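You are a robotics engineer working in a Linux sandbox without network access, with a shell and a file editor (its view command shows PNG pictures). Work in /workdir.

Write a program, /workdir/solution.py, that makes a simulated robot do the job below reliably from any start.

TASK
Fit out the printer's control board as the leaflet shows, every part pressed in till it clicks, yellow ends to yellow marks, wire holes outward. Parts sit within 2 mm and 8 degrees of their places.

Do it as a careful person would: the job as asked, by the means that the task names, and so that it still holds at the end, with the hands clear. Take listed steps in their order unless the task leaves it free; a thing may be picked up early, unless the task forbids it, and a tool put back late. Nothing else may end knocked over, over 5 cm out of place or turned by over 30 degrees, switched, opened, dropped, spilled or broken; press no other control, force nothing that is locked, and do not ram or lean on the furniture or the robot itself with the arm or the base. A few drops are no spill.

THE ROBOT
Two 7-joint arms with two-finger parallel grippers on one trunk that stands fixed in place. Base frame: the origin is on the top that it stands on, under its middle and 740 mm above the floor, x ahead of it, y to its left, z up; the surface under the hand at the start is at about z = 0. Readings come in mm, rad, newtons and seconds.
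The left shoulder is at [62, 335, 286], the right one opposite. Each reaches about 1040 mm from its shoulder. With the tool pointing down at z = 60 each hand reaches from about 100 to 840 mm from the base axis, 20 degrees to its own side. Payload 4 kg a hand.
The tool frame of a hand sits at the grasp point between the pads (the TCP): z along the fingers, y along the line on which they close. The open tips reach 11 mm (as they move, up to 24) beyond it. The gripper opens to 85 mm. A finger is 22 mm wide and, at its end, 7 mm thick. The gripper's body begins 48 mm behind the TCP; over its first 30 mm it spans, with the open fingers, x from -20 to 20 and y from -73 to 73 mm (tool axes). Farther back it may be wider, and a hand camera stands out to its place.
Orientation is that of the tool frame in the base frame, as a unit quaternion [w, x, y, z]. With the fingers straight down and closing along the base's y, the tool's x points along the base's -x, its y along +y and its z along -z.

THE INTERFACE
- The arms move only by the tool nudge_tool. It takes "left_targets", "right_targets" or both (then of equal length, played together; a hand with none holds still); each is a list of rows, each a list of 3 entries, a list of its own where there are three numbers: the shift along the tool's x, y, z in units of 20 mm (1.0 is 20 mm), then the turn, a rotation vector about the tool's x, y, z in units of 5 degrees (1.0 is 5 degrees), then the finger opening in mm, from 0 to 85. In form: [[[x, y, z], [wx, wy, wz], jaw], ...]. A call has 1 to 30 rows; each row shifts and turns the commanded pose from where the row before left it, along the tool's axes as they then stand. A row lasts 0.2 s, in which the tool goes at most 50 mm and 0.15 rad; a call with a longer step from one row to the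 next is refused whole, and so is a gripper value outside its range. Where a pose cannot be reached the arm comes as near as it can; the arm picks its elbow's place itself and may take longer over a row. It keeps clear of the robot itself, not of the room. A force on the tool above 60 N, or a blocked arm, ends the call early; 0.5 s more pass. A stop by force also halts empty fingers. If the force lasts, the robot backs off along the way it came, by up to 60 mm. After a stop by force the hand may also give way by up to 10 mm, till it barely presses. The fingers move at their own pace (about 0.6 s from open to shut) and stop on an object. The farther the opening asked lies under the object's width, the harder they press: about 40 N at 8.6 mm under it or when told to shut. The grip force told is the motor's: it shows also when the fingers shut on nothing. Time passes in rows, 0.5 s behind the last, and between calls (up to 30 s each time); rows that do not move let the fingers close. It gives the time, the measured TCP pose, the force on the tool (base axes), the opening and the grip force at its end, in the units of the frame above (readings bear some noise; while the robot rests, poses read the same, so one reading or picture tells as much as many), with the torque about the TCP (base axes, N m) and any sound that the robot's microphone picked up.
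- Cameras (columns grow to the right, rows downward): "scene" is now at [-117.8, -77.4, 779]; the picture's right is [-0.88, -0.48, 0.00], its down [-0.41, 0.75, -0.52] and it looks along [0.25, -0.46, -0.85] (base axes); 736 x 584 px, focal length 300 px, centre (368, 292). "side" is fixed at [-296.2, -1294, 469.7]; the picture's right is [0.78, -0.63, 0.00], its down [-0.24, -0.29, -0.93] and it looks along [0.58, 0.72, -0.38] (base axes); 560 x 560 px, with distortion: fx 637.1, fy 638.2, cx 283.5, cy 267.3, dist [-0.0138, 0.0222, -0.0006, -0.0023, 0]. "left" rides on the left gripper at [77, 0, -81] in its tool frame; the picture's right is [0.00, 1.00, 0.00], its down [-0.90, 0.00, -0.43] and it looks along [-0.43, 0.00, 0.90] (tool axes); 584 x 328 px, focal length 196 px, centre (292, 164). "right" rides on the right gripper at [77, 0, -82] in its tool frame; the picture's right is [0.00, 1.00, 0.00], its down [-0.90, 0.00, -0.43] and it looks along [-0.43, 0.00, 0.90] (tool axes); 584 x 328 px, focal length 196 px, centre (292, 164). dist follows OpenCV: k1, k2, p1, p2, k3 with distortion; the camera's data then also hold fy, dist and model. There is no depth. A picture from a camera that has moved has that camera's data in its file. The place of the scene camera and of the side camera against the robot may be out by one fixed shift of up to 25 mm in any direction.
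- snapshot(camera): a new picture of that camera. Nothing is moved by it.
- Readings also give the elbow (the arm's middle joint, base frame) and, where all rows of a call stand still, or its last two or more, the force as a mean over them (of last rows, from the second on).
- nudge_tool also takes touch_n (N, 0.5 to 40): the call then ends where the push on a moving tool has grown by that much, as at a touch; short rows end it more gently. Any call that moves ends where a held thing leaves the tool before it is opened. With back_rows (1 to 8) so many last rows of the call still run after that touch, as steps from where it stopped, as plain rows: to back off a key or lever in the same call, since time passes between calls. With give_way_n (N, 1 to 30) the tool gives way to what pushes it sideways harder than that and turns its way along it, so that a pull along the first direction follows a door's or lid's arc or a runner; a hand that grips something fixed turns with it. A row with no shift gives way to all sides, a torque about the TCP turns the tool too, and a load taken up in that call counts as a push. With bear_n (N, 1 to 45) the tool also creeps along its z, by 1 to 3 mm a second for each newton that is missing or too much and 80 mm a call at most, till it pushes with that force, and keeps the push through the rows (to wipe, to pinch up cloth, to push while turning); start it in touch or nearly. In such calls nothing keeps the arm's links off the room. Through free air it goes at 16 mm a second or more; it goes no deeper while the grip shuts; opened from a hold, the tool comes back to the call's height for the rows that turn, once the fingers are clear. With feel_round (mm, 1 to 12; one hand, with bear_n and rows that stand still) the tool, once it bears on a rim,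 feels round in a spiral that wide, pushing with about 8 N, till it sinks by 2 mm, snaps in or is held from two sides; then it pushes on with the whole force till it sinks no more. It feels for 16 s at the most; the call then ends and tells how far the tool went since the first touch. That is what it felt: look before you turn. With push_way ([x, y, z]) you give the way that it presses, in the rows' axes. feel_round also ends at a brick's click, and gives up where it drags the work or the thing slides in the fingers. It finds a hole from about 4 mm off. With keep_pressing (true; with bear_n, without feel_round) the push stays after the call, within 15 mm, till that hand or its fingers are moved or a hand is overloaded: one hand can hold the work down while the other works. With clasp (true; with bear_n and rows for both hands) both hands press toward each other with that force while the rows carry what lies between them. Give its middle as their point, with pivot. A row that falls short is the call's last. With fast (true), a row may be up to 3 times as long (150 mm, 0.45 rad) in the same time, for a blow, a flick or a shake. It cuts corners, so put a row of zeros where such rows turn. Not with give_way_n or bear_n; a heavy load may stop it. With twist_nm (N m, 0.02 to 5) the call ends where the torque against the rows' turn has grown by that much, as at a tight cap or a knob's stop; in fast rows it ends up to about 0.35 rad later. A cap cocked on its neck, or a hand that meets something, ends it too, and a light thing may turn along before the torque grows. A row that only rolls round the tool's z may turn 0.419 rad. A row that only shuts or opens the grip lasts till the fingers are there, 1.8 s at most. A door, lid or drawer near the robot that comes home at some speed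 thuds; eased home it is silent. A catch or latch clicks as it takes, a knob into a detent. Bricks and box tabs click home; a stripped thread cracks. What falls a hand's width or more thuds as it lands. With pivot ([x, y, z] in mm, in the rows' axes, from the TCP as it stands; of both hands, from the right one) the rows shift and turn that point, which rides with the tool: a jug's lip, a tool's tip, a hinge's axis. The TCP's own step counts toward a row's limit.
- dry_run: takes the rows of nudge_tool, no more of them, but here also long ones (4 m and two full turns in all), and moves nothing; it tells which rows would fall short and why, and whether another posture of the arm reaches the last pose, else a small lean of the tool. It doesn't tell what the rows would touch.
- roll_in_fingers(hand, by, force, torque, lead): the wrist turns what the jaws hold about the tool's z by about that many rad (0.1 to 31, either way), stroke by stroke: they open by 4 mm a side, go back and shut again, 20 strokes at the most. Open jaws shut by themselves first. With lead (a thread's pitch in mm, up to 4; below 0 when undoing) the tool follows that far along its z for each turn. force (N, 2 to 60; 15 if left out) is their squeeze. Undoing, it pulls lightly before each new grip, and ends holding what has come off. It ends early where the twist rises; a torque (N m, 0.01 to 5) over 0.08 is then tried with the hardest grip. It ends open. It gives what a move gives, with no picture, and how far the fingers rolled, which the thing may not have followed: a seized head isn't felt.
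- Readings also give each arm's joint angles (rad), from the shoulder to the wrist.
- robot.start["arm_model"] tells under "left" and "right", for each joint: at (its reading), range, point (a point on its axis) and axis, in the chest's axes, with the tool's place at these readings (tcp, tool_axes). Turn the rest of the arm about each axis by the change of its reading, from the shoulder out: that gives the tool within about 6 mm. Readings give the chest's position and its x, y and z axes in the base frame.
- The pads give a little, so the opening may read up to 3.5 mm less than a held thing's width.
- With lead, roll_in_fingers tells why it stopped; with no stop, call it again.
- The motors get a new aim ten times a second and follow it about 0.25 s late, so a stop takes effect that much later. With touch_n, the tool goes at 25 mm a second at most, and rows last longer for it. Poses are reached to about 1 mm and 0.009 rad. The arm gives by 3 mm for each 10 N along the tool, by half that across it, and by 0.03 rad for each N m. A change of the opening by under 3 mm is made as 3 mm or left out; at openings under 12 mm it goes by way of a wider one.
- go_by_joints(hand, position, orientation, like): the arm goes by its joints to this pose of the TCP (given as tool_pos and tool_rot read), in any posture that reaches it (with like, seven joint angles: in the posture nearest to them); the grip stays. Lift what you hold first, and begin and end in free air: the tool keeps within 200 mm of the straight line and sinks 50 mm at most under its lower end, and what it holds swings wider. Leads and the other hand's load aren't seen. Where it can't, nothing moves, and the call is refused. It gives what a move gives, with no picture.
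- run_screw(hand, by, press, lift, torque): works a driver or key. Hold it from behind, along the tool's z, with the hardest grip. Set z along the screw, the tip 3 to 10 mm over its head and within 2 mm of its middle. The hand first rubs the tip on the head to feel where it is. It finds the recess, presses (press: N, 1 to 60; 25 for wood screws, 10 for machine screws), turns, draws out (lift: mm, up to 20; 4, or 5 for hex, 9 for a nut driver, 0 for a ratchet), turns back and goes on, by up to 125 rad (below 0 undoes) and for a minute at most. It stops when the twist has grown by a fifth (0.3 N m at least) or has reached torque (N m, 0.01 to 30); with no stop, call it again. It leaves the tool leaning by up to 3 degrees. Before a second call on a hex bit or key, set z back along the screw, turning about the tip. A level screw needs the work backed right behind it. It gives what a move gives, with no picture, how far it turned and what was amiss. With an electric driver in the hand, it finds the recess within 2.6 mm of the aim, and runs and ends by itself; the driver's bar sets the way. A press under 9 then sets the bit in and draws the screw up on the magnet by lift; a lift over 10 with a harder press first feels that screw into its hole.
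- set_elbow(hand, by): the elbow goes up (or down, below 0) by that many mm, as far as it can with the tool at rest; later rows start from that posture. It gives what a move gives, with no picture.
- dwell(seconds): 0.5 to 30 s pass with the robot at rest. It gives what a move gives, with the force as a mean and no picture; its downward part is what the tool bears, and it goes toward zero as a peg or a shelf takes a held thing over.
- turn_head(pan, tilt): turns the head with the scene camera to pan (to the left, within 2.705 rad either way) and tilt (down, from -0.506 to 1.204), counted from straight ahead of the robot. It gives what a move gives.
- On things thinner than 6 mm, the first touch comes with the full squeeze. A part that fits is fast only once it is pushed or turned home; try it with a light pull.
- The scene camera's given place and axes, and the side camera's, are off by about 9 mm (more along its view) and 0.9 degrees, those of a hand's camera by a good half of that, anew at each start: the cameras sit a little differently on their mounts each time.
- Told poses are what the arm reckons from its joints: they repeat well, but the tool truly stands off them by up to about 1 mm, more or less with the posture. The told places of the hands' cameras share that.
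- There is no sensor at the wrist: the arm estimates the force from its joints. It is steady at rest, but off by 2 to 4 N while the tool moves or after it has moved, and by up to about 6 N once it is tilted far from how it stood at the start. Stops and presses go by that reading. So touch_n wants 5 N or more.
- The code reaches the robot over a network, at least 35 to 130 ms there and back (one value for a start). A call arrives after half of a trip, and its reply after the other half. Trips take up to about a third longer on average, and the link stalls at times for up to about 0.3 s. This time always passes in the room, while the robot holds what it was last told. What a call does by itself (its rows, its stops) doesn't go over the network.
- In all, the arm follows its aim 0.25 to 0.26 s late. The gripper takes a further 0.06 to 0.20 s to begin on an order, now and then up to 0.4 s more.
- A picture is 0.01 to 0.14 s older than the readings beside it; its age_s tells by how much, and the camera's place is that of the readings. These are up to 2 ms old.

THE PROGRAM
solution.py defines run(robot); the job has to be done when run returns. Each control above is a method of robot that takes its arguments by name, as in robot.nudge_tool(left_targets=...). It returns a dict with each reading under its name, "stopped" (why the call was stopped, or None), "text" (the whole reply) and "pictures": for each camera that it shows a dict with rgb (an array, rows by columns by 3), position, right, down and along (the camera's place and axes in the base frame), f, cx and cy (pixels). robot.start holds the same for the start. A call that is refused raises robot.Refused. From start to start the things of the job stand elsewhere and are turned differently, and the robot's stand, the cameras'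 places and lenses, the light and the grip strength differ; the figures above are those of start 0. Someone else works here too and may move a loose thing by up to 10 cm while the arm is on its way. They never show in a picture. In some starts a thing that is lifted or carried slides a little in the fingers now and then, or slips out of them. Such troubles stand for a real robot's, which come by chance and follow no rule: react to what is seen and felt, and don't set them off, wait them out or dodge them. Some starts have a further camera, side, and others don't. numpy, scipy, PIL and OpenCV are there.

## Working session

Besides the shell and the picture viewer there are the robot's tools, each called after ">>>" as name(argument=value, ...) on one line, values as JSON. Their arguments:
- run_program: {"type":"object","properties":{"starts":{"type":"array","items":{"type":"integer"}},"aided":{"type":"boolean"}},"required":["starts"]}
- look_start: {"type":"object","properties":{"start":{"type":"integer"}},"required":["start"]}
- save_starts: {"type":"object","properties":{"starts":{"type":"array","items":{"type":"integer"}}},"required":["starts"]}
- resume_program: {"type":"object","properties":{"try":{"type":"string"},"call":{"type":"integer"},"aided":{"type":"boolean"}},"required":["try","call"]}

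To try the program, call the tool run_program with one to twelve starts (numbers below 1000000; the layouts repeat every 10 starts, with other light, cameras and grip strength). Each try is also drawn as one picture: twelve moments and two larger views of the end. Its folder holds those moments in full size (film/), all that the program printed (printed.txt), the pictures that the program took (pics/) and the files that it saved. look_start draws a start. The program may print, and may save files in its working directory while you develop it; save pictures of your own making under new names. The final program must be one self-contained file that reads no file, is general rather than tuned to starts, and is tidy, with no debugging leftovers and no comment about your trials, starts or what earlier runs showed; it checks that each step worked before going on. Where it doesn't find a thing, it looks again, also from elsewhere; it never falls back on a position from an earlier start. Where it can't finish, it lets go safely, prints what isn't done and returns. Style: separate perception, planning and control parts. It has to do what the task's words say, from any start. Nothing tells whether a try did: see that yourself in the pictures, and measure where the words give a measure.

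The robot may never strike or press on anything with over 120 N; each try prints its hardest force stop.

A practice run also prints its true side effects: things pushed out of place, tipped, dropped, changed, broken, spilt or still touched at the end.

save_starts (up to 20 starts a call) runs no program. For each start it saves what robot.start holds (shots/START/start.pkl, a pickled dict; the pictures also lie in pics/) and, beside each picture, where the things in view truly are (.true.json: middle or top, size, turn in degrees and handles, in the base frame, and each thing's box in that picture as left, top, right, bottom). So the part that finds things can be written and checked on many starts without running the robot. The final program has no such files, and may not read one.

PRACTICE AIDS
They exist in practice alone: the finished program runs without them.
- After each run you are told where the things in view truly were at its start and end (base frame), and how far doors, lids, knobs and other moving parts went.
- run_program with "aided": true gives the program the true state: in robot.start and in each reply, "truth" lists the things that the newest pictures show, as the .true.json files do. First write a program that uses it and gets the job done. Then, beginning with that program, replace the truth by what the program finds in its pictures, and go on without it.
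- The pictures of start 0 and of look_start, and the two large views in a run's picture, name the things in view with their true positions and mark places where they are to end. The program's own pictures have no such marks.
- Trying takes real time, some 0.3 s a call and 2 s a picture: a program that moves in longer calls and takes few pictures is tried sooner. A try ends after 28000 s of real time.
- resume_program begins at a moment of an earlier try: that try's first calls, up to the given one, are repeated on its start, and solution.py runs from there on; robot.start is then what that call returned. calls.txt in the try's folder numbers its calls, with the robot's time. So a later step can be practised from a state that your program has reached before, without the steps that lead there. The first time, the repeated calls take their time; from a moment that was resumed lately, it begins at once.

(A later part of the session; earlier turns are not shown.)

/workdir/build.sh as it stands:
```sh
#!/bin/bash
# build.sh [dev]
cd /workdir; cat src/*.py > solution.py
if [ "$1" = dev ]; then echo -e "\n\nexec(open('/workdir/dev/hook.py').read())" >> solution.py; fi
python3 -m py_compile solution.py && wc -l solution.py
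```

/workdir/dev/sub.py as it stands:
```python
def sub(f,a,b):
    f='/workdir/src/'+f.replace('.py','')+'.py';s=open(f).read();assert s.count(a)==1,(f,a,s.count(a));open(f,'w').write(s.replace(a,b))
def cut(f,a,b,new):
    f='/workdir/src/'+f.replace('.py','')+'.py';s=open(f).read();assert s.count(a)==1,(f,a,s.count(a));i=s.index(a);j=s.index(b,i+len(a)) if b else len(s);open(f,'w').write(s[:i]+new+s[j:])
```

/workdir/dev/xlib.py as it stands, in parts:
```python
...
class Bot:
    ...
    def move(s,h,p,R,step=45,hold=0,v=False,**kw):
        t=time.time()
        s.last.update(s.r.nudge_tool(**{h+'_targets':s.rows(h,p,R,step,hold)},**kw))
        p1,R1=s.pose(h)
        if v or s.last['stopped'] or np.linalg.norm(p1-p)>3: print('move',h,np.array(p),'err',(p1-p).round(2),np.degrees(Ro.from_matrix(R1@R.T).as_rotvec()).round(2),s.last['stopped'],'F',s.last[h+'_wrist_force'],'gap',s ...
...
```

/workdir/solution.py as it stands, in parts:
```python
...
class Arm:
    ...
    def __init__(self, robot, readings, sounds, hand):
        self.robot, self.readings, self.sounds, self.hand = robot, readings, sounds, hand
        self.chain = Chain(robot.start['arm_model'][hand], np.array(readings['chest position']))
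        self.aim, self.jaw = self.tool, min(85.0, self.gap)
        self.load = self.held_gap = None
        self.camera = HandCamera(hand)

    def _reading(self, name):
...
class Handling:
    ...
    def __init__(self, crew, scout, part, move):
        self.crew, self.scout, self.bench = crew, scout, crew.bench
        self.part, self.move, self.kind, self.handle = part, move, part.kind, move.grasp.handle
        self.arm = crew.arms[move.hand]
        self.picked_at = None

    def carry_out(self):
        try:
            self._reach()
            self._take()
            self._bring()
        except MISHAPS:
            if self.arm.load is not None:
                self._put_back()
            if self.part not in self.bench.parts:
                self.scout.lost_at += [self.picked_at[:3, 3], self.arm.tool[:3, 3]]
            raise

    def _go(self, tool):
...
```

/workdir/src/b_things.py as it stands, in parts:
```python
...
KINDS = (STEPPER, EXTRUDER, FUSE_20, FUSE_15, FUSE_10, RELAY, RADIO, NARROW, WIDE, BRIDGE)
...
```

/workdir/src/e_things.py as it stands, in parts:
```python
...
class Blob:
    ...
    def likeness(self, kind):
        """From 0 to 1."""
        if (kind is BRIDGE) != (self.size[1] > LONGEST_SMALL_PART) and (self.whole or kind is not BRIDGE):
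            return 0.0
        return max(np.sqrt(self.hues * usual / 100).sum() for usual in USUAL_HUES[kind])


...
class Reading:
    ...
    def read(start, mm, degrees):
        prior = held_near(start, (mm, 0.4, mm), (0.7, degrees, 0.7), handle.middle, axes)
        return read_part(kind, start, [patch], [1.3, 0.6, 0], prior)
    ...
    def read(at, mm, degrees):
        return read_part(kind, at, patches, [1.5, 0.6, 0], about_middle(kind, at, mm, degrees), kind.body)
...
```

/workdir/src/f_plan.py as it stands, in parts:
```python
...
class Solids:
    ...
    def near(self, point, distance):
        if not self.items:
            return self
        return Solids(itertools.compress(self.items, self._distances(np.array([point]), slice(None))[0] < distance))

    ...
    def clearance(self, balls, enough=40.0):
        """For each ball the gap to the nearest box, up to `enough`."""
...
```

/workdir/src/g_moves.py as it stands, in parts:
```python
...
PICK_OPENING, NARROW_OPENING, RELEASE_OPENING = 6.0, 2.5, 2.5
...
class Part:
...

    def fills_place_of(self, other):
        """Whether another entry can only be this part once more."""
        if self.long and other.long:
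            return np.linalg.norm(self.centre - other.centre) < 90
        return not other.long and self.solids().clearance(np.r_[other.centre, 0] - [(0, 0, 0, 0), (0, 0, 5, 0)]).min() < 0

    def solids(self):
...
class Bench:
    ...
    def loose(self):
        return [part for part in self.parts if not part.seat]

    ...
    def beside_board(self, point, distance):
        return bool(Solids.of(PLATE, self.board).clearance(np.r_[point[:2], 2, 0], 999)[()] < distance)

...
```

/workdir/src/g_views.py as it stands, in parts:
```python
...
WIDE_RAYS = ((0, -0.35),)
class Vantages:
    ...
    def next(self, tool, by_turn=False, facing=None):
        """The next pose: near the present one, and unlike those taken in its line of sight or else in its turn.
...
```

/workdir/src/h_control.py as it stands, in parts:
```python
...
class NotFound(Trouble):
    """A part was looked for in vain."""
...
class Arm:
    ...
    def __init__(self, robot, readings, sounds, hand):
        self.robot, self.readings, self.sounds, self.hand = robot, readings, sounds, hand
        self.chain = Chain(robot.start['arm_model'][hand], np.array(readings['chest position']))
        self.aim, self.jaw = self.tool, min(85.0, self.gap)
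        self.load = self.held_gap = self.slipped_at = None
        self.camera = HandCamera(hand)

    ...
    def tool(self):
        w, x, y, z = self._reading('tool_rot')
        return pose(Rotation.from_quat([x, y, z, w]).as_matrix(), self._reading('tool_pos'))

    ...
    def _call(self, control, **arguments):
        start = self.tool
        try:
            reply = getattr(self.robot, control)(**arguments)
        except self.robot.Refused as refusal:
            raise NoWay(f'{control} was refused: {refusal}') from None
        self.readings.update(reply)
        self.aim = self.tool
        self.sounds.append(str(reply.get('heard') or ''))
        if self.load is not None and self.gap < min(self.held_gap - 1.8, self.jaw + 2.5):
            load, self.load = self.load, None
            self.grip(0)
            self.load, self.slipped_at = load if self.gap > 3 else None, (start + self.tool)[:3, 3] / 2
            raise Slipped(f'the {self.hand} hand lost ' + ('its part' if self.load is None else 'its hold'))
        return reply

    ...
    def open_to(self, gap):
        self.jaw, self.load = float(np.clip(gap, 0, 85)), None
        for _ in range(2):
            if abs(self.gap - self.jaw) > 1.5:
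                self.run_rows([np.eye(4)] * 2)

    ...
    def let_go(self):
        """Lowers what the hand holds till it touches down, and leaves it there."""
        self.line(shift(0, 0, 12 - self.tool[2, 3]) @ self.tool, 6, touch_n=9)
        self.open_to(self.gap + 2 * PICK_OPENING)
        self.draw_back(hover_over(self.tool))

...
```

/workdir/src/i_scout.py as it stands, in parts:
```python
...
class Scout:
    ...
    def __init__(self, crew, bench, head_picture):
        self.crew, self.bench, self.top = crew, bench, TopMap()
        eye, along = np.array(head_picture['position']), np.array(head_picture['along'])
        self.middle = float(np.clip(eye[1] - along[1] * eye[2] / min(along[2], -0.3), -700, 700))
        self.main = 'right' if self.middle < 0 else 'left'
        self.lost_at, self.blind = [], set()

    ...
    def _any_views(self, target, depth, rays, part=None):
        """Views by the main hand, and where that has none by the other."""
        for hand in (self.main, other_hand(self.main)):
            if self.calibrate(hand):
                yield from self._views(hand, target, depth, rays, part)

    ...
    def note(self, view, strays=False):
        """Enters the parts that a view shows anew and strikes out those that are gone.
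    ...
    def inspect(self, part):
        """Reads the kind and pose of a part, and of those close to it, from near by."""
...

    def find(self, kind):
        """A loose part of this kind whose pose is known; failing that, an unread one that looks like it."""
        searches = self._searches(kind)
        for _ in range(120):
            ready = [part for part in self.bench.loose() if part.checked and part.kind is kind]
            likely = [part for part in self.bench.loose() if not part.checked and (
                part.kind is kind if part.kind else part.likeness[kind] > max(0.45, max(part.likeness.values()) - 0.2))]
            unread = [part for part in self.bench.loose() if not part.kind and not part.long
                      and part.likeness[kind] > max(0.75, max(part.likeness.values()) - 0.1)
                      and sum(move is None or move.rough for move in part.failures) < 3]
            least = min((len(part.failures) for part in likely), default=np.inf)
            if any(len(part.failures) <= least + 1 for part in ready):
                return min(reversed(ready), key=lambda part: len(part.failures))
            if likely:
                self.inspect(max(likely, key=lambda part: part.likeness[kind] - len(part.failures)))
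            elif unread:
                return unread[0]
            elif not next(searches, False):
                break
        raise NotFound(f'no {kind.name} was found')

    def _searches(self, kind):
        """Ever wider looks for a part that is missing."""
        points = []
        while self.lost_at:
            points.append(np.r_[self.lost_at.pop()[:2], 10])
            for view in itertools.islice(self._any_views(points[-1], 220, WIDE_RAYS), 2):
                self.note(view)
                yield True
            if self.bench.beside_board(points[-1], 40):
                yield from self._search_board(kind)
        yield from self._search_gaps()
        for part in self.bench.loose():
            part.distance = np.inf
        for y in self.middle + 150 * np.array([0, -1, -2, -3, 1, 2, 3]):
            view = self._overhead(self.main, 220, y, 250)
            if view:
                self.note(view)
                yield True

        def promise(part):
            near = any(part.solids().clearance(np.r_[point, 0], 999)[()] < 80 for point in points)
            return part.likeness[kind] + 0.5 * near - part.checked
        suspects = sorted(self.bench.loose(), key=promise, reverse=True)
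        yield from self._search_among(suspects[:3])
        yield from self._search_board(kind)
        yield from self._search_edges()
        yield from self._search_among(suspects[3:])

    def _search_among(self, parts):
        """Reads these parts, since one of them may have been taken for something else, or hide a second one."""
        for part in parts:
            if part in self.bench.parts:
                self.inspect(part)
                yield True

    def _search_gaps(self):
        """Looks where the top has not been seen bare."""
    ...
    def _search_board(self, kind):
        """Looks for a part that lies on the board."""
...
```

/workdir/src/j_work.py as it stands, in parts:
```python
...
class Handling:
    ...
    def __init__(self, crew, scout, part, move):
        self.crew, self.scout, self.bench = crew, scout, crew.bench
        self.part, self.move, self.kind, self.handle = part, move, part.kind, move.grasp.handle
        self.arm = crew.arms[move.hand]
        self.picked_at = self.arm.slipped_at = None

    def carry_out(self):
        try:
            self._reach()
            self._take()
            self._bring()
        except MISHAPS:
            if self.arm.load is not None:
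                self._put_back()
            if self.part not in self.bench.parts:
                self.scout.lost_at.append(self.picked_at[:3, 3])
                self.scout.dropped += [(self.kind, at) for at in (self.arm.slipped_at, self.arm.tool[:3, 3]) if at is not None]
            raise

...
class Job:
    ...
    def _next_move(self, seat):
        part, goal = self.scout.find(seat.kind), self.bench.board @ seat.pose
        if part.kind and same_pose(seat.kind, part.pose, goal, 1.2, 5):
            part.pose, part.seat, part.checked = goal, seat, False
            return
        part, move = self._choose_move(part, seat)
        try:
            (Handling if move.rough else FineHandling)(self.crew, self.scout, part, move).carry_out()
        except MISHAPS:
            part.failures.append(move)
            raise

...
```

```bash
cd /workdir && cat > /tmp/e2.py <<'E'
exec(open('/workdir/dev/sub.py').read())
sub('h_control',"        self.load = self.held_gap = self.slipped_at = None\n","        self.load = self.held_gap = None\n        self.dropped_near = self.tool[:3, 3]\n")
sub('h_control',"self.load, self.slipped_at = load","self.load, self.dropped_near = load")
sub('h_control',"""        self.open_to(self.gap + 2 * PICK_OPENING)
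        self.draw_back""","""        self.dropped_near = self.tool[:3, 3]
        self.open_to(self.gap + 2 * PICK_OPENING)
        self.draw_back""")
sub('j_work',"self.picked_at = self.arm.slipped_at = None","self.picked_at = None")
sub('j_work',"""                self.scout.lost_at.append(self.picked_at[:3, 3])
                self.scout.dropped += [(self.kind, at) for at in (self.arm.slipped_at, self.arm.tool[:3, 3]) if at is not None]
""","""                self.scout.lost_at += [self.picked_at[:3, 3], self.arm.tool[:3, 3]]
                self.scout.dropped.append((self.part, self.arm.dropped_near))
""")
sub('j_work',"""        part, goal = self.scout.find(seat.kind),""","""        self.scout.look_for_dropped()
        part, goal = self.scout.find(seat.kind),""")
sub('i_scout',"self.lost_at, self.blind = [], set()","self.lost_at, self.dropped, self.blind = [], [], set()")
cut('i_scout',"    def find(self, kind):","        yield from self._search_gaps()",'''    def look_for_dropped(self):
        """Looks round where a part has left the fingers, till one like it shows: it may lie in the next one's way."""
        while self.dropped:
            part, point = self.dropped.pop()
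            kind, known = part.kind or max(KINDS, key=part.likeness.get), list(self.bench.parts)
            for _ in self._search_round(point, kind):
                if any(new.likeness[kind] > 0.6 for new in self.bench.parts if new not in known):
                    break

    def find(self, kind):
        """A loose part of this kind whose pose is known; failing that, an unread one that looks like it."""
        searches, in_vain = self._searches(kind), []
        for _ in range(120):
            ready = [part for part in self.bench.loose() if part.checked and part.kind is kind]
            likely = [part for part in self.bench.loose() if not part.checked and part.may_be(kind, 0.45, 0.2)
                      and sum(np.linalg.norm(part.centre - point) < 130 for point in in_vain) < 3]
            unread = [part for part in self.bench.loose() if not part.kind and not part.long and part.checked
                      and part.may_be(kind, 0.75, 0.1) and sum(move is None or move.rough for move in part.failures) < 3]
            least = min((len(part.failures) for part in likely), default=np.inf)
            if any(len(part.failures) <= least + 1 for part in ready):
                return min(reversed(ready), key=lambda part: len(part.failures))
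            if likely:
                part = max(likely, key=lambda part: part.likeness[kind] - len(part.failures))
                self.inspect(part)
                in_vain += [] if part.kind and part in self.bench.parts else [part.centre]
            elif unread:
                return unread[0]
            elif not next(searches, False):
                break
        raise NotFound(f'no {kind.name} was found')

    def _searches(self, kind):
        """Ever wider looks for a part that is missing."""
        points = []
        while self.lost_at:
            points.append(self.lost_at.pop())
            yield from self._search_round(points[-1], kind)
''')
sub('i_scout',"part.solids().clearance(np.r_[point, 0], 999)[()] < 80 for point in points","part.solids().clearance(np.r_[point[:2], 10, 0], 999)[()] < 80 for point in points")
sub('i_scout',"    def _search_among(self, parts):",'''    def _search_round(self, point, kind):
        """Looks at what lies under a point, and on the board if that is near."""
        for view in itertools.islice(self._any_views(np.r_[point[:2], 10], 220, WIDE_RAYS), 2):
            self.note(view)
            yield True
        if self.bench.beside_board(point, 40):
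            yield from self._search_board(kind)

    def _search_among(self, parts):''')
sub('g_moves',"""    def fills_place_of(self, other):""",'''    def may_be(self, kind, least, behind):
        """Whether it is of this kind; or, if unread, so much like it and at most so much more like another."""
        return self.kind is kind if self.kind else self.likeness[kind] > max(least, max(self.likeness.values()) - behind)

    def fills_place_of(self, other):''')
E
python3 /tmp/e2.py; ./build.sh dev; cat dev/load.py; cat dev/t_replan.py
```

```text
3512 solution.py
import os
os.environ["OMP_NUM_THREADS"]=os.environ["OPENBLAS_NUM_THREADS"]="1"
"""executes the src files in one namespace (development)"""
import glob,pickle,os,time
def _load(g,upto='z'):
    for f in sorted(glob.glob('/workdir/src/*.py')):
        if os.path.basename(f)[0]<=upto: exec(compile(open(f).read(),f,'exec'),g)
_load(globals())
np.set_printoptions(precision=2,suppress=True,linewidth=170)
_a=np.radians(25.5)
NOM=pose(np.array([[0,1,0],[-np.cos(_a),0,-np.sin(_a)],[-np.sin(_a),0,np.cos(_a)]]).T,(77,0,-81.5))
def shots(run,tags=None):
    D=[pickle.load(open(f,'rb')) for f in sorted(glob.glob(f'/workdir/runs/{run}*/shot*.pkl'))]
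    return [d for d in D if tags is None or d['tag'] in tags.split(',')]
def told(d):
    u,_,v=np.linalg.svd(np.c_[d['right'],d['down'],d['along']]); return pose(u@v,d['position'])
def mkview(d,corr=np.eye(4),blur=.6,grey=None):
    rgb=d['rgb'].astype('f')
    if grey is None:
        hsv=cv2.cvtColor(d['rgb'],cv2.COLOR_RGB2HSV)[:190]; m=(hsv[...,1]<45)&(hsv[...,2]>60)&(hsv[...,2]<170)
        grey=np.median(rgb[:190][m],0)
    free=np.ones(rgb.shape[:2],'f');free[190:]=0
    T=told(d)
    return View(rgb/np.float32(grey),T@corr,d['f'],np.array([d['cx']-.5,d['cy']-.5]),blur,T@inverse(NOM),d['state'][d['hand']+'_finger_gap'],d['hand'],free)
def show(cs,out,scale=4,cols=2,size=None):
    ims=[]
    for c in cs:
        im=np.hstack([c.image,c.drawn,1+c.left*c.trust[...,None]*1.5]);s=scale if size is None else size/c.image.shape[0]
        ims.append(cv2.resize((np.clip(im/2.2,0,1)**.8*255).astype('u1')[...,::-1],None,fx=s,fy=s,interpolation=cv2.INTER_CUBIC))
    tile(ims,out,cols)
def tile(ims,out,cols):
    h=max(i.shape[0] for i in ims);w=max(i.shape[1] for i in ims);rows=(len(ims)+cols-1)//cols
    M=np.zeros((rows*h,cols*w,3),np.uint8)
    for k,i in enumerate(ims): M[k//cols*h:k//cols*h+i.shape[0],k%cols*w:k%cols*w+i.shape[1]]=i
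    cv2.imwrite('/workdir/pics/'+out,M)
exec(open('/workdir/dev/store.py').read())
DEG=np.r_[1,1,1,57.3,57.3,57.3]
def pic(v): return (np.clip(v.rgb/2.2,0,1)**.8*255).astype('u1')[...,::-1]
def rundir(r): 
    a=str(r).split('.');return glob.glob(f'/workdir/runs/{int(a[0]):03d}_start'+(a[1] if a[1:] else '*'))[0]
def dd(r,n): return undump(glob.glob(f"{rundir(r)}/d{int(n):03d}_*.pkl")[0])
from load import *
import sys
# replan dumps and compare with the old plan
def desc(P,m):
    if m is None: return 'none'
    return f'{m.hand[0]} h{P.kind.handles.index(m.grasp.handle)} t{tilt_of(m.start@m.grasp.tool):.0f}>{tilt_of(m.end@m.grasp.tool):.0f} c{m.cost:.1f} {np.round(m.grasp.margins,1)} '+('SEAT' if m.seat else f'up{m.end[2,:3].round(1)}')
n=0
for r in sys.argv[1:]:
    r,_,ks=r.partition(':')
    for f in sorted(glob.glob(rundir(r)+'/d*_plan.pkl')):
        k=int(os.path.basename(f)[1:4])
        if ks and str(k) not in ks.split(','): continue
        bench,motions,costs,part,seat,m=undump(f)
        t=time.time();P=MovePlanner(bench,motions,costs,part,seat);m2=P.next_move();n+=1
        a=desc(P,m2)
        try: b=desc(P,m)
        except ValueError: b=f'{m.hand[0]} h? t{tilt_of(m.start@m.grasp.tool):.0f}>{tilt_of(m.end@m.grasp.tool):.0f} c{m.cost:.1f} '+('SEAT' if m.seat else '')
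        if ks or m is None or m2 is None or abs(m.cost-m2.cost)>0.7: print(r,k,seat.label,b,' => ',a,f'{time.time()-t:.1f}s')
print(n)
```

```bash
cd /workdir && nproc && (for r in 33.50 33.51 33.52 33.54 33.55 33.56 33.57 33.58 33.69 33.53; do echo $r; done | xargs -P 4 -I{} sh -c 'dev/py dev/t_replan.py {} > /tmp/rp_{}.txt 2>&1'); cat /tmp/rp_33.*.txt | cut -c1-190
```

```text
2
33.50 99 RADIO r h1 t24>24 c2.8 [4. 4.] SEAT  =>  r h3 t20>20 c5.4 [4.  1.5] SEAT 8.0s
33.50 106 RADIO r h1 t24>24 c2.9 [4. 4.] SEAT  =>  r h3 t28>28 c5.5 [2.4 2.7] up[0. 0. 1.] 3.9s
26
33.51 40 Z1 none  =>  none 3.4s
33.51 44 Z1 none  =>  none 3.6s
33.51 109 RADIO r h1 t12>12 c1.8 [4. 4.] SEAT  =>  r h3 t8>8 c3.6 [4.  1.9] SEAT 1.3s
27
33.52 145 BED none  =>  none 2.2s
29
33.53 33 Y r h0 t56>44 c6.9 [2.6 3.7] SEAT  =>  r h2 t0>0 c8.0 [3.8 3.8] up[ 0.   1.  -0.2] 3.0s
20
33.54 109 FAN r h0 t6>6 c8.9 [3.8 4. ] up[ 0. -1.  0.]  =>  r h0 t6>6 c9.7 [3.8 4. ] up[ 0. -1.  0.] 2.7s
33.54 114 FAN r h0 t22>68 c3.1 [2.2 4. ] SEAT  =>  r h0 t22>68 c3.9 [2.2 4. ] SEAT 0.1s
28
33.55 32 Z1 r h1 t30>68 c6.1 [2.2 4. ] SEAT  =>  r h1 t30>68 c7.3 [2.2 4. ] up[0. 0. 1.] 4.7s
33.55 53 Z2 r h1 t34>64 c5.2 [2. 4.] SEAT  =>  r h1 t34>64 c6.0 [2. 4.] SEAT 2.7s
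28
29
33.57 111 FAN r h0 t22>68 c3.1 [2.2 4. ] SEAT  =>  r h0 t22>68 c4.0 [2.2 4. ] SEAT 2.0s
24
33.58 98 RELAY r h0 t22>68 c3.2 [2.8 2.2] SEAT  =>  r h0 t22>68 c4.0 [2.8 2.2] SEAT 0.3s
33.58 116 FAN r h0 t46>46 c8.9 [2.7 3.1] up[ 0. -1.  0.]  =>  r h0 t46>46 c9.7 [2.7 3.1] up[ 0. -1.  0.] 2.8s
33.58 121 FAN r h0 t22>68 c2.9 [2.2 4. ] SEAT  =>  r h0 t22>68 c3.7 [2.2 4. ] SEAT 0.1s
25
33.69 53 Y none  =>  none 1.7s
33.69 54 Y none  =>  none 1.6s
33.69 125 FAN r h0 t2>2 c6.7 [3.8 4. ] up[ 0. -1.  0.]  =>  r h0 t2>2 c7.5 [3.8 4. ] up[ 0. -1.  0.] 1.5s
33.69 130 FAN r h0 t22>68 c3.0 [2.2 4. ] SEAT  =>  r h0 t22>68 c3.8 [2.2 4. ] SEAT 0.1s
31
```

>>> run_program(starts=[61,62,63,64,65,66,67,68,70,71,80,89], aided=true)

```text
start 61: the program ran to its end; ended at 1935 s after 1110 calls; force stops 0; side effects: none; picture: runs/034_start61/film.png
truly, at the start (base frame, mm): stepper driver middle [218.0, -186.0, 7.0], turned -101.0 degrees; stepper driver middle [55.0, -91.0, 7.0], turned 119.0 degrees; stepper driver middle [431.0, -814.0, 11.0], turned -129.0 degrees; stepper driver middle [19.0, -624.0, 11.0], turned -20.0 degrees; extruder driver middle [345.0, -246.0, 7.0], turned 77.0 degrees; blade fuse middle [342.0, -751.0, 3.0], turned -54.0 degrees; blade fuse middle [256.0, -383.0, 3.0], turned 179.0 degrees; blade fuse middle [261.0, -810.0, 3.0], turned -93.0 degrees; wide terminal block middle [32.0, -414.0, 7.0], turned 93.0 degrees; wide terminal block middle [112.0, -662.0, 7.0], turned -99.0 degrees; narrow terminal block middle [5.0, -539.0, 6.0], turned 94.0 degrees; narrow terminal block middle [366.0, -820.0, 6.0], turned 19.0 degrees; plug-in relay middle [349.0, -496.0, 8.0], turned -48.0 degrees; radio module middle [46.0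, -569.0, 8.0], turned 148.0 degrees; fan bridge middle [328.0, -625.0, 16.0], turned -87.0 degrees; thing middle [505.0, -70.0, 83.0], turned 90.0 degrees
truly, at the end (base frame, mm): stepper driver middle [231.0, -560.0, 40.0], turned -90.0 degrees; stepper driver middle [231.0, -500.0, 40.0], turned -90.0 degrees; stepper driver middle [231.0, -470.0, 40.0], turned -91.0 degrees; stepper driver middle [231.0, -530.0, 40.0], turned -90.0 degrees; extruder driver middle [231.0, -590.0, 40.0], turned -90.0 degrees; blade fuse middle [191.0, -452.0, 38.0], turned -90.0 degrees; blade fuse middle [191.0, -476.0, 38.0], turned -90.0 degrees; blade fuse middle [191.0, -500.0, 38.0], turned -90.0 degrees; wide terminal block middle [147.0, -508.0, 39.0], turned -90.0 degrees; wide terminal block middle [147.0, -464.0, 39.0], turned -90.0 degrees; narrow terminal block middle [147.0, -552.0, 39.0], turned -90.0 degrees; narrow terminal block middle [147.0, -592.0, 39.0], turned -90.0 degrees; plug-in relay middle [189.0, -560.0, 39.0], turned -90.0 degrees; radio module middle [191.0, -600.0, 36.0], turned -90.0 degrees; fan bridge middle [231.0, -530.0, 46.0], turned 90.0 degrees; parts holder middle [170.0, -770.0, 7.0], turned -90.0 degrees
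All parts are fitted.
real 3 troubles 2092s cpu 320s sim 1935s views 231 calls 1110 mem 427

start 62: the program ran to its end; ended at 1796 s after 949 calls; force stops 0; side effects: none; picture: runs/034_start62/film.png
truly, at the start (base frame, mm): stepper driver middle [373.0, -98.0, 7.0], turned 26.0 degrees; stepper driver middle [372.0, -69.0, 7.0], turned -14.0 degrees; stepper driver middle [130.0, -297.0, 11.0], turned -73.0 degrees; stepper driver middle [346.0, -282.0, 11.0], turned -130.0 degrees; extruder driver middle [126.0, 142.0, 7.0], turned 161.0 degrees; blade fuse middle [148.0, -395.0, 3.0], turned 29.0 degrees; blade fuse middle [127.0, -42.0, 3.0], turned -173.0 degrees; blade fuse middle [96.0, -395.0, 3.0], turned 143.0 degrees; wide terminal block middle [98.0, -122.0, 7.0], turned 68.0 degrees; wide terminal block middle [450.0, -563.0, 7.0], turned -34.0 degrees; narrow terminal block middle [389.0, -181.0, 6.0], turned 104.0 degrees; narrow terminal block middle [355.0, -655.0, 6.0], turned 152.0 degrees; plug-in relay middle [133.0, -190.0, 8.0], turned 79.0 degrees; radio module middle [160.0, -656.0, 8.0], turned 46.0 degrees; fan bridge middle [334.0, -499.0, 20.0], turned -90.0 degrees; leaflet middle [555.0, -186.0, 133.0], turned -100.0 degrees
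truly, at the end (base frame, mm): stepper driver middle [281.0, -280.0, 40.0], turned -90.0 degrees; stepper driver middle [281.0, -310.0, 40.0], turned -90.0 degrees; stepper driver middle [281.0, -250.0, 40.0], turned -90.0 degrees; stepper driver middle [281.0, -220.0, 40.0], turned -91.0 degrees; extruder driver middle [281.0, -340.0, 41.0], turned -90.0 degrees; blade fuse middle [241.0, -202.0, 38.0], turned 90.0 degrees; blade fuse middle [241.0, -226.0, 38.0], turned 90.0 degrees; blade fuse middle [241.0, -250.0, 38.0], turned 90.0 degrees; wide terminal block middle [197.0, -214.0, 39.0], turned -90.0 degrees; wide terminal block middle [197.0, -258.0, 39.0], turned -90.0 degrees; narrow terminal block middle [197.0, -302.0, 39.0], turned -89.0 degrees; narrow terminal block middle [197.0, -342.0, 39.0], turned -90.0 degrees; plug-in relay middle [239.0, -309.0, 40.0], turned 90.0 degrees; radio module middle [241.0, -350.0, 36.0], turned -90.0 degrees; fan bridge middle [281.0, -280.0, 46.0], turned 90.0 degrees; parts holder middle [220.0, -520.0, 7.0], turned -90.0 degrees
All parts are fitted.
real 0 troubles 2053s cpu 280s sim 1796s views 181 calls 949 mem 430

start 63: the program ran to its end; ended at 2100 s after 1055 calls; force stops 0; side effects: none; picture: runs/034_start63/film.png
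truly, at the start (base frame, mm): stepper driver middle [65.0, -97.0, 7.0], turned 60.0 degrees; stepper driver middle [399.0, -196.0, 7.0], turned 65.0 degrees; stepper driver middle [349.0, -132.0, 11.0], turned 84.0 degrees; stepper driver middle [78.0, -144.0, 11.0], turned 159.0 degrees; extruder driver middle [100.0, 106.0, 7.0], turned -18.0 degrees; blade fuse middle [361.0, -349.0, 3.0], turned 127.0 degrees; blade fuse middle [337.0, -35.0, 3.0], turned 133.0 degrees; wide terminal block middle [222.0, -58.0, 10.0], turned 151.0 degrees; wide terminal block middle [299.0, -343.0, 7.0], turned -35.0 degrees; narrow terminal block middle [387.0, 7.0, 6.0], turned -88.0 degrees; narrow terminal block middle [354.0, -287.0, 6.0], turned -6.0 degrees; plug-in relay middle [106.0, -208.0, 8.0], turned 90.0 degrees; radio module middle [62.0, -198.0, 8.0], turned -70.0 degrees; fan bridge middle [319.0, -482.0, 16.0], turned 89.0 degrees; leaflet middle [538.0, -89.0, 133.0], turned -85.0 degrees; thing middle [524.0, -620.0, 83.0], turned 90.0 degrees
truly, at the end (base frame, mm): stepper driver middle [281.0, -150.0, 40.0], turned -90.0 degrees; stepper driver middle [281.0, -210.0, 40.0], turned -91.0 degrees; stepper driver middle [281.0, -180.0, 40.0], turned -91.0 degrees; stepper driver middle [281.0, -120.0, 40.0], turned -89.0 degrees; extruder driver middle [281.0, -240.0, 40.0], turned -91.0 degrees; blade fuse middle [241.0, -102.0, 38.0], turned 90.0 degrees; blade fuse middle [241.0, -126.0, 38.0], turned 90.0 degrees; blade fuse middle [241.0, -150.0, 38.0], turned 90.0 degrees; wide terminal block middle [197.0, -114.0, 39.0], turned -90.0 degrees; wide terminal block middle [197.0, -158.0, 39.0], turned -90.0 degrees; narrow terminal block middle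 [197.0, -202.0, 39.0], turned -90.0 degrees; narrow terminal block middle [197.0, -242.0, 39.0], turned -90.0 degrees; plug-in relay middle [239.0, -210.0, 39.0], turned 90.0 degrees; radio module middle [241.0, -250.0, 36.0], turned -90.0 degrees; fan bridge middle [281.0, -180.0, 46.0], turned -90.0 degrees; broken fan middle [305.0, 600.0, 8.0], turned -102.0 degrees
All parts are fitted.
real 0 troubles 2188s cpu 295s sim 2100s views 200 calls 1055 mem 382

start 64: the program ran to its end; ended at 2124 s after 1130 calls; force stops 0; side effects: none; picture: runs/034_start64/film.png
truly, at the start (base frame, mm): stepper driver middle [185.0, -63.0, 13.0], turned 72.0 degrees; stepper driver middle [289.0, 10.0, 7.0], turned 148.0 degrees; stepper driver middle [81.0, -32.0, 11.0], turned 149.0 degrees; stepper driver middle [316.0, -261.0, 15.0], turned 115.0 degrees; extruder driver middle [312.0, 124.0, 7.0], turned -70.0 degrees; blade fuse middle [351.0, -561.0, 3.0], turned -81.0 degrees; blade fuse middle [373.0, 136.0, 3.0], turned -115.0 degrees; blade fuse middle [220.0, -543.0, 3.0], turned -169.0 degrees; wide terminal block middle [360.0, -193.0, 7.0], turned -138.0 degrees; wide terminal block middle [172.0, -570.0, 7.0], turned 66.0 degrees; narrow terminal block middle [321.0, 200.0, 6.0], turned 175.0 degrees; narrow terminal block middle [362.0, -291.0, 6.0], turned 155.0 degrees; plug-in relay middle [103.0, 136.0, 8.0], turned -55.0 degrees; radio module middle [140.0, -112.0, 8.0], turned -90.0 degrees; fan bridge middle [360.0, -428.0, 16.0], turned 75.0 degrees; leaflet middle [498.0, -106.0, 133.0], turned -91.0 degrees
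truly, at the end (base frame, mm): stepper driver middle [281.0, -210.0, 40.0], turned -89.0 degrees; stepper driver middle [281.0, -150.0, 40.0], turned -91.0 degrees; stepper driver middle [281.0, -180.0, 40.0], turned -90.0 degrees; stepper driver middle [281.0, -120.0, 40.0], turned -91.0 degrees; extruder driver middle [281.0, -240.0, 40.0], turned -90.0 degrees; blade fuse middle [241.0, -126.0, 38.0], turned 90.0 degrees; blade fuse middle [241.0, -150.0, 38.0], turned 90.0 degrees; wide terminal block middle [197.0, -158.0, 39.0], turned -90.0 degrees; wide terminal block middle [197.0, -114.0, 39.0], turned -90.0 degrees; narrow terminal block middle [197.0, -202.0, 39.0], turned -89.0 degrees; narrow terminal block middle [197.0, -242.0, 39.0], turned -90.0 degrees; plug-in relay middle [239.0, -210.0, 39.0], turned 90.0 degrees; radio module middle [241.0, -250.0, 36.0], turned -90.0 degrees; fan bridge middle [281.0, -180.0, 46.0], turned 90.0 degrees; fan duct middle [305.0, 871.0, 7.0], turned -90.0 degrees; broken fan middle [305.0, 600.0, 8.0], turned -102.0 degrees
All parts are fitted.
real 3 troubles 2226s cpu 319s sim 2124s views 224 calls 1130 mem 368

start 65: the program ran to its end; ended at 1801 s after 1036 calls; force stops 0; side effects: none; picture: runs/034_start65/film.png
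truly, at the start (base frame, mm): stepper driver middle [88.0, -97.0, 7.0], turned -170.0 degrees; stepper driver middle [141.0, -421.0, 15.0], turned 41.0 degrees; stepper driver middle [62.0, -581.0, 11.0], turned 127.0 degrees; stepper driver middle [39.0, -777.0, 11.0], turned -99.0 degrees; extruder driver middle [-13.0, -227.0, 7.0], turned 139.0 degrees; blade fuse middle [277.0, -384.0, 3.0], turned 17.0 degrees; blade fuse middle [27.0, -169.0, 3.0], turned 122.0 degrees; blade fuse middle [28.0, -821.0, 3.0], turned 142.0 degrees; wide terminal block middle [306.0, -585.0, 7.0], turned -86.0 degrees; wide terminal block middle [74.0, -702.0, 7.0], turned -127.0 degrees; narrow terminal block middle [-16.0, -365.0, 6.0], turned -20.0 degrees; narrow terminal block middle [269.0, -791.0, 6.0], turned 111.0 degrees; plug-in relay middle [320.0, -398.0, 8.0], turned 175.0 degrees; radio module middle [57.0, -513.0, 8.0], turned -116.0 degrees; fan bridge middle [320.0, -797.0, 16.0], turned 90.0 degrees; thing middle [505.0, -70.0, 83.0], turned 90.0 degrees
truly, at the end (base frame, mm): stepper driver middle [231.0, -560.0, 40.0], turned -90.0 degrees; stepper driver middle [231.0, -470.0, 40.0], turned -90.0 degrees; stepper driver middle [231.0, -530.0, 40.0], turned -90.0 degrees; stepper driver middle [231.0, -500.0, 40.0], turned -90.0 degrees; extruder driver middle [231.0, -590.0, 40.0], turned -90.0 degrees; blade fuse middle [191.0, -452.0, 38.0], turned -90.0 degrees; blade fuse middle [191.0, -476.0, 38.0], turned -90.0 degrees; blade fuse middle [191.0, -500.0, 38.0], turned -90.0 degrees; wide terminal block middle [147.0, -508.0, 39.0], turned -90.0 degrees; wide terminal block middle [147.0, -464.0, 39.0], turned -90.0 degrees; narrow terminal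 block middle [147.0, -592.0, 39.0], turned -90.0 degrees; narrow terminal block middle [147.0, -552.0, 39.0], turned -89.0 degrees; plug-in relay middle [189.0, -560.0, 39.0], turned -89.0 degrees; radio module middle [191.0, -600.0, 36.0], turned -90.0 degrees; fan bridge middle [231.0, -530.0, 46.0], turned 90.0 degrees; parts holder middle [170.0, -770.0, 7.0], turned -90.0 degrees
All parts are fitted.
real 0 troubles 2035s cpu 282s sim 1801s views 213 calls 1036 mem 380

start 66: the program ran to its end; ended at 1929 s after 1043 calls; force stops 0; side effects: none; picture: runs/034_start66/film.png
truly, at the start (base frame, mm): stepper driver middle [239.0, -309.0, 7.0], turned 153.0 degrees; stepper driver middle [54.0, -410.0, 7.0], turned 51.0 degrees; stepper driver middle [52.0, -470.0, 11.0], turned 41.0 degrees; stepper driver middle [346.0, -506.0, 11.0], turned -74.0 degrees; extruder driver middle [272.0, -255.0, 7.0], turned -98.0 degrees; blade fuse middle [64.0, -521.0, 3.0], turned 17.0 degrees; blade fuse middle [306.0, -630.0, 3.0], turned 50.0 degrees; blade fuse middle [203.0, -652.0, 6.0], turned -70.0 degrees; wide terminal block middle [299.0, -418.0, 7.0], turned 137.0 degrees; wide terminal block middle [41.0, -746.0, 7.0], turned -100.0 degrees; narrow terminal block middle [4.0, -570.0, 6.0], turned -2.0 degrees; narrow terminal block middle [19.0, -667.0, 6.0], turned -91.0 degrees; plug-in relay middle [279.0, -490.0, 8.0], turned -84.0 degrees; radio module middle [270.0, -584.0, 12.0], turned 165.0 degrees; fan bridge middle [320.0, -752.0, 16.0], turned -85.0 degrees; parts holder middle [170.0, -770.0, 7.0], turned -90.0 degrees
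truly, at the end (base frame, mm): stepper driver middle [231.0, -560.0, 40.0], turned -90.0 degrees; stepper driver middle [231.0, -470.0, 40.0], turned -90.0 degrees; stepper driver middle [231.0, -500.0, 40.0], turned -90.0 degrees; stepper driver middle [231.0, -530.0, 40.0], turned -90.0 degrees; extruder driver middle [231.0, -590.0, 40.0], turned -90.0 degrees; blade fuse middle [191.0, -452.0, 38.0], turned -90.0 degrees; blade fuse middle [191.0, -476.0, 38.0], turned -90.0 degrees; blade fuse middle [191.0, -500.0, 38.0], turned -90.0 degrees; wide terminal block middle [147.0, -464.0, 39.0], turned -91.0 degrees; wide terminal block middle [147.0, -508.0, 39.0], turned -91.0 degrees; narrow terminal block middle [147.0, -592.0, 39.0], turned -90.0 degrees; narrow terminal block middle [147.0, -552.0, 39.0], turned -90.0 degrees; plug-in relay middle [189.0, -560.0, 39.0], turned -90.0 degrees; radio module middle [191.0, -600.0, 37.0], turned -90.0 degrees; fan bridge middle [231.0, -530.0, 46.0], turned 90.0 degrees; parts holder middle [170.0, -770.0, 7.0], turned -90.0 degrees
All parts are fitted.
real 0 troubles 2123s cpu 332s sim 1929s views 216 calls 1043 mem 425

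start 67: the program ran to its end; ended at 1835 s after 1029 calls; force stops 0; side effects: none; picture: runs/034_start67/film.png
truly, at the start (base frame, mm): stepper driver middle [106.0, 161.0, 7.0], turned -85.0 degrees; stepper driver middle [398.0, 40.0, 7.0], turned 85.0 degrees; stepper driver middle [326.0, -113.0, 11.0], turned 131.0 degrees; stepper driver middle [439.0, -415.0, 11.0], turned -122.0 degrees; extruder driver middle [109.0, 2.0, 7.0], turned 119.0 degrees; blade fuse middle [298.0, -466.0, 3.0], turned 92.0 degrees; blade fuse middle [147.0, -167.0, 3.0], turned -135.0 degrees; blade fuse middle [375.0, -451.0, 3.0], turned 93.0 degrees; wide terminal block middle [394.0, -123.0, 7.0], turned -136.0 degrees; wide terminal block middle [105.0, -210.0, 7.0], turned 154.0 degrees; narrow terminal block middle [329.0, 102.0, 6.0], turned -55.0 degrees; narrow terminal block middle [355.0, -174.0, 6.0], turned -107.0 degrees; plug-in relay middle [93.0, 45.0, 8.0], turned -19.0 degrees; radio module middle [389.0, -334.0, 8.0], turned -31.0 degrees; fan bridge middle [43.0, -482.0, 16.0], turned -93.0 degrees; thing middle [524.0, -620.0, 83.0], turned 90.0 degrees
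truly, at the end (base frame, mm): stepper driver middle [281.0, -180.0, 40.0], turned -90.0 degrees; stepper driver middle [281.0, -210.0, 40.0], turned -89.0 degrees; stepper driver middle [281.0, -120.0, 40.0], turned -90.0 degrees; stepper driver middle [281.0, -150.0, 40.0], turned -90.0 degrees; extruder driver middle [281.0, -240.0, 40.0], turned -90.0 degrees; blade fuse middle [241.0, -102.0, 38.0], turned 90.0 degrees; blade fuse middle [241.0, -126.0, 38.0], turned 90.0 degrees; blade fuse middle [241.0, -150.0, 38.0], turned 90.0 degrees; wide terminal block middle [197.0, -114.0, 39.0], turned -89.0 degrees; wide terminal block middle [197.0, -158.0, 39.0], turned -90.0 degrees; narrow terminal block middle [197.0, -202.0, 39.0], turned -89.0 degrees; narrow terminal block middle [197.0, -242.0, 39.0], turned -90.0 degrees; plug-in relay middle [239.0, -210.0, 39.0], turned 90.0 degrees; radio module middle [241.0, -250.0, 37.0], turned -90.0 degrees; fan bridge middle [281.0, -180.0, 46.0], turned 90.0 degrees; broken fan middle [305.0, 600.0, 8.0], turned -102.0 degrees
All parts are fitted.
real 1 troubles 2085s cpu 271s sim 1835s views 195 calls 1029 mem 355

start 68: the program ran to its end; ended at 2218 s after 1229 calls; force stops 0; side effects: none; picture: runs/034_start68/film.png
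truly, at the start (base frame, mm): stepper driver middle [355.0, -41.0, 7.0], turned 164.0 degrees; stepper driver middle [134.0, -71.0, 7.0], turned 16.0 degrees; stepper driver middle [207.0, -310.0, 11.0], turned -170.0 degrees; stepper driver middle [117.0, -147.0, 11.0], turned -22.0 degrees; extruder driver middle [112.0, -222.0, 7.0], turned -85.0 degrees; blade fuse middle [380.0, -485.0, 3.0], turned 90.0 degrees; blade fuse middle [303.0, -69.0, 11.0], turned 176.0 degrees; blade fuse middle [350.0, -167.0, 3.0], turned 79.0 degrees; wide terminal block middle [405.0, -190.0, 7.0], turned -110.0 degrees; wide terminal block middle [396.0, -340.0, 7.0], turned -104.0 degrees; narrow terminal block middle [129.0, -265.0, 6.0], turned -10.0 degrees; narrow terminal block middle [141.0, -385.0, 6.0], turned -74.0 degrees; plug-in relay middle [131.0, 171.0, 8.0], turned 29.0 degrees; radio module middle [337.0, -287.0, 8.0], turned 90.0 degrees; fan bridge middle [307.0, -430.0, 20.0], turned -85.0 degrees; thing middle [525.0, -620.0, 83.0], turned 90.0 degrees
truly, at the end (base frame, mm): stepper driver middle [281.0, -180.0, 40.0], turned -90.0 degrees; stepper driver middle [281.0, -210.0, 40.0], turned -90.0 degrees; stepper driver middle [281.0, -150.0, 40.0], turned -89.0 degrees; stepper driver middle [281.0, -120.0, 40.0], turned -91.0 degrees; extruder driver middle [281.0, -240.0, 40.0], turned -90.0 degrees; blade fuse middle [241.0, -102.0, 38.0], turned 90.0 degrees; blade fuse middle [241.0, -126.0, 38.0], turned 90.0 degrees; blade fuse middle [241.0, -150.0, 38.0], turned 90.0 degrees; wide terminal block middle [197.0, -158.0, 39.0], turned -91.0 degrees; wide terminal block middle [197.0, -114.0, 39.0], turned -90.0 degrees; narrow terminal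 block middle [197.0, -202.0, 39.0], turned -90.0 degrees; narrow terminal block middle [197.0, -242.0, 39.0], turned -91.0 degrees; plug-in relay middle [239.0, -210.0, 39.0], turned -89.0 degrees; radio module middle [241.0, -250.0, 36.0], turned -90.0 degrees; fan bridge middle [281.0, -180.0, 46.0], turned 90.0 degrees; new fan middle [205.0, 600.0, 8.0], turned -82.0 degrees
All parts are fitted.
real 4 troubles 2232s cpu 321s sim 2218s views 231 calls 1229 mem 386

start 70: the program ran to its end; ended at 1793 s after 1003 calls; force stops 0; side effects: none; picture: runs/034_start70/film.png
truly, at the start (base frame, mm): stepper driver middle [417.0, -192.0, 7.0], turned 49.0 degrees; stepper driver middle [424.0, -365.0, 7.0], turned 24.0 degrees; stepper driver middle [408.0, -408.0, 11.0], turned 83.0 degrees; stepper driver middle [322.0, -328.0, 11.0], turned 50.0 degrees; extruder driver middle [333.0, -113.0, 7.0], turned -85.0 degrees; blade fuse middle [375.0, -690.0, 3.0], turned 108.0 degrees; blade fuse middle [358.0, -498.0, 3.0], turned -17.0 degrees; blade fuse middle [182.0, -902.0, 3.0], turned -89.0 degrees; wide terminal block middle [367.0, -305.0, 7.0], turned -101.0 degrees; wide terminal block middle [89.0, -889.0, 7.0], turned 110.0 degrees; narrow terminal block middle [114.0, -608.0, 6.0], turned 147.0 degrees; narrow terminal block middle [347.0, -608.0, 6.0], turned 30.0 degrees; plug-in relay middle [92.0, -133.0, 8.0], turned -164.0 degrees; radio module middle [46.0, -510.0, 8.0], turned 140.0 degrees; fan bridge middle [383.0, -822.0, 16.0], turned -95.0 degrees; thing middle [555.0, -20.0, 83.0], turned 90.0 degrees
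truly, at the end (base frame, mm): stepper driver middle [281.0, -480.0, 40.0], turned -90.0 degrees; stepper driver middle [281.0, -420.0, 40.0], turned -91.0 degrees; stepper driver middle [281.0, -450.0, 40.0], turned -89.0 degrees; stepper driver middle [281.0, -510.0, 40.0], turned -89.0 degrees; extruder driver middle [281.0, -540.0, 40.0], turned -90.0 degrees; blade fuse middle [241.0, -402.0, 38.0], turned -90.0 degrees; blade fuse middle [242.0, -426.0, 38.0], turned -90.0 degrees; blade fuse middle [241.0, -450.0, 38.0], turned -90.0 degrees; wide terminal block middle [197.0, -414.0, 39.0], turned -91.0 degrees; wide terminal block middle [197.0, -458.0, 39.0], turned -90.0 degrees; narrow terminal block middle [197.0, -502.0, 39.0], turned -89.0 degrees; narrow terminal block middle [197.0, -542.0, 39.0], turned -90.0 degrees; plug-in relay middle [239.0, -510.0, 39.0], turned -90.0 degrees; radio module middle [241.0, -550.0, 36.0], turned -90.0 degrees; fan bridge middle [281.0, -480.0, 46.0], turned 90.0 degrees; parts holder middle [220.0, -720.0, 7.0], turned -90.0 degrees
All parts are fitted.
real 1 troubles 2008s cpu 271s sim 1793s views 197 calls 1003 mem 374

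start 71: the program ran to its end; ended at 2136 s after 1158 calls; force stops 1, the hardest at 60 N; side effects: none; picture: runs/034_start71/film.png
truly, at the start (base frame, mm): stepper driver middle [218.0, -186.0, 7.0], turned -101.0 degrees; stepper driver middle [55.0, -91.0, 7.0], turned 119.0 degrees; stepper driver middle [431.0, -813.0, 11.0], turned -129.0 degrees; stepper driver middle [19.0, -624.0, 11.0], turned -20.0 degrees; extruder driver middle [345.0, -246.0, 7.0], turned 77.0 degrees; blade fuse middle [343.0, -751.0, 3.0], turned -54.0 degrees; blade fuse middle [256.0, -383.0, 3.0], turned 179.0 degrees; blade fuse middle [261.0, -810.0, 3.0], turned -92.0 degrees; wide terminal block middle [32.0, -414.0, 7.0], turned 93.0 degrees; wide terminal block middle [113.0, -662.0, 7.0], turned -99.0 degrees; narrow terminal block middle [5.0, -539.0, 6.0], turned 94.0 degrees; narrow terminal block middle [366.0, -820.0, 6.0], turned 19.0 degrees; plug-in relay middle [349.0, -496.0, 8.0], turned -48.0 degrees; radio module middle [46.0, -569.0, 8.0], turned 148.0 degrees; fan bridge middle [329.0, -624.0, 16.0], turned -87.0 degrees; thing middle [505.0, -70.0, 83.0], turned 90.0 degrees
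truly, at the end (base frame, mm): stepper driver middle [231.0, -530.0, 40.0], turned -90.0 degrees; stepper driver middle [231.0, -470.0, 40.0], turned -90.0 degrees; stepper driver middle [231.0, -500.0, 40.0], turned -90.0 degrees; stepper driver middle [231.0, -560.0, 40.0], turned -89.0 degrees; extruder driver middle [231.0, -590.0, 40.0], turned -90.0 degrees; blade fuse middle [191.0, -452.0, 38.0], turned -90.0 degrees; blade fuse middle [191.0, -476.0, 38.0], turned -90.0 degrees; blade fuse middle [191.0, -500.0, 38.0], turned -90.0 degrees; wide terminal block middle [147.0, -508.0, 39.0], turned -89.0 degrees; wide terminal block middle [147.0, -464.0, 39.0], turned -90.0 degrees; narrow terminal block middle [147.0, -592.0, 39.0], turned -90.0 degrees; narrow terminal block middle [147.0, -552.0, 39.0], turned -90.0 degrees; plug-in relay middle [189.0, -560.0, 39.0], turned -89.0 degrees; radio module middle [191.0, -600.0, 36.0], turned -90.0 degrees; fan bridge middle [231.0, -530.0, 46.0], turned 90.0 degrees; parts holder middle [170.0, -770.0, 7.0], turned -90.0 degrees
All parts are fitted.
real 4 troubles 2238s cpu 345s sim 2136s views 235 calls 1158 mem 428

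start 80: the program ran to its end; ended at 1635 s after 954 calls; force stops 0; side effects: none; picture: runs/034_start80/film.png
truly, at the start (base frame, mm): stepper driver middle [417.0, -192.0, 7.0], turned 49.0 degrees; stepper driver middle [424.0, -365.0, 7.0], turned 24.0 degrees; stepper driver middle [408.0, -408.0, 11.0], turned 83.0 degrees; stepper driver middle [322.0, -328.0, 11.0], turned 50.0 degrees; extruder driver middle [333.0, -113.0, 7.0], turned -85.0 degrees; blade fuse middle [375.0, -690.0, 3.0], turned 108.0 degrees; blade fuse middle [358.0, -499.0, 3.0], turned -17.0 degrees; blade fuse middle [181.0, -902.0, 3.0], turned -89.0 degrees; wide terminal block middle [367.0, -305.0, 7.0], turned -101.0 degrees; wide terminal block middle [89.0, -889.0, 7.0], turned 110.0 degrees; narrow terminal block middle [114.0, -608.0, 6.0], turned 147.0 degrees; narrow terminal block middle [346.0, -608.0, 6.0], turned 30.0 degrees; plug-in relay middle [92.0, -133.0, 8.0], turned -164.0 degrees; radio module middle [45.0, -510.0, 8.0], turned 140.0 degrees; fan bridge middle [383.0, -822.0, 16.0], turned -95.0 degrees; thing middle [555.0, -20.0, 83.0], turned 90.0 degrees
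truly, at the end (base frame, mm): stepper driver middle [281.0, -420.0, 40.0], turned -90.0 degrees; stepper driver middle [281.0, -450.0, 40.0], turned -90.0 degrees; stepper driver middle [281.0, -480.0, 40.0], turned -90.0 degrees; stepper driver middle [281.0, -510.0, 40.0], turned -90.0 degrees; extruder driver middle [281.0, -540.0, 40.0], turned -90.0 degrees; blade fuse middle [241.0, -402.0, 38.0], turned -90.0 degrees; blade fuse middle [241.0, -426.0, 38.0], turned -90.0 degrees; blade fuse middle [241.0, -450.0, 38.0], turned -90.0 degrees; wide terminal block middle [197.0, -414.0, 39.0], turned -90.0 degrees; wide terminal block middle [197.0, -458.0, 39.0], turned -90.0 degrees; narrow terminal block middle [197.0, -542.0, 39.0], turned -90.0 degrees; narrow terminal block middle [197.0, -502.0, 39.0], turned -90.0 degrees; plug-in relay middle [239.0, -510.0, 39.0], turned -91.0 degrees; radio module middle [241.0, -550.0, 36.0], turned -90.0 degrees; fan bridge middle [281.0, -480.0, 46.0], turned -90.0 degrees; parts holder middle [220.0, -720.0, 7.0], turned -90.0 degrees
All parts are fitted.
real 1 troubles 1884s cpu 256s sim 1635s views 195 calls 954 mem 378

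start 89: the program ran to its end; ended at 2014 s after 1086 calls; force stops 0; side effects: none; picture: runs/034_start89/film.png
truly, at the start (base frame, mm): stepper driver middle [336.0, -83.0, 7.0], turned -161.0 degrees; stepper driver middle [62.0, -26.0, 7.0], turned -135.0 degrees; stepper driver middle [395.0, -118.0, 11.0], turned 44.0 degrees; stepper driver middle [329.0, -255.0, 11.0], turned -117.0 degrees; extruder driver middle [151.0, -114.0, 7.0], turned 76.0 degrees; blade fuse middle [251.0, -604.0, 3.0], turned -84.0 degrees; blade fuse middle [347.0, 13.0, 3.0], turned 165.0 degrees; blade fuse middle [44.0, -252.0, 3.0], turned -162.0 degrees; wide terminal block middle [334.0, 141.0, 7.0], turned -4.0 degrees; wide terminal block middle [385.0, -252.0, 7.0], turned 122.0 degrees; narrow terminal block middle [306.0, 75.0, 6.0], turned 87.0 degrees; narrow terminal block middle [358.0, -185.0, 6.0], turned 154.0 degrees; plug-in relay middle [141.0, 207.0, 8.0], turned 74.0 degrees; radio module middle [243.0, -350.0, 16.0], turned 89.0 degrees; fan bridge middle [371.0, -547.0, 16.0], turned -72.0 degrees; leaflet middle [541.0, -163.0, 133.0], turned -94.0 degrees
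truly, at the end (base frame, mm): stepper driver middle [281.0, -180.0, 40.0], turned -90.0 degrees; stepper driver middle [281.0, -210.0, 40.0], turned -90.0 degrees; stepper driver middle [281.0, -120.0, 40.0], turned -90.0 degrees; stepper driver middle [281.0, -150.0, 40.0], turned -90.0 degrees; extruder driver middle [281.0, -240.0, 40.0], turned -91.0 degrees; blade fuse middle [241.0, -102.0, 38.0], turned 90.0 degrees; blade fuse middle [241.0, -126.0, 38.0], turned 90.0 degrees; blade fuse middle [241.0, -150.0, 38.0], turned 90.0 degrees; wide terminal block middle [197.0, -114.0, 39.0], turned -90.0 degrees; wide terminal block middle [197.0, -158.0, 39.0], turned -90.0 degrees; narrow terminal block middle [197.0, -202.0, 39.0], turned -90.0 degrees; narrow terminal block middle [197.0, -242.0, 39.0], turned -90.0 degrees; plug-in relay middle [239.0, -210.0, 39.0], turned 89.0 degrees; radio module middle [241.0, -250.0, 37.0], turned -89.0 degrees; fan bridge middle [281.0, -180.0, 46.0], turned 90.0 degrees; broken fan middle [305.0, 600.0, 8.0], turned -102.0 degrees
All parts are fitted.
real 1 troubles 2160s cpu 359s sim 2014s views 210 calls 1086 mem 411
```

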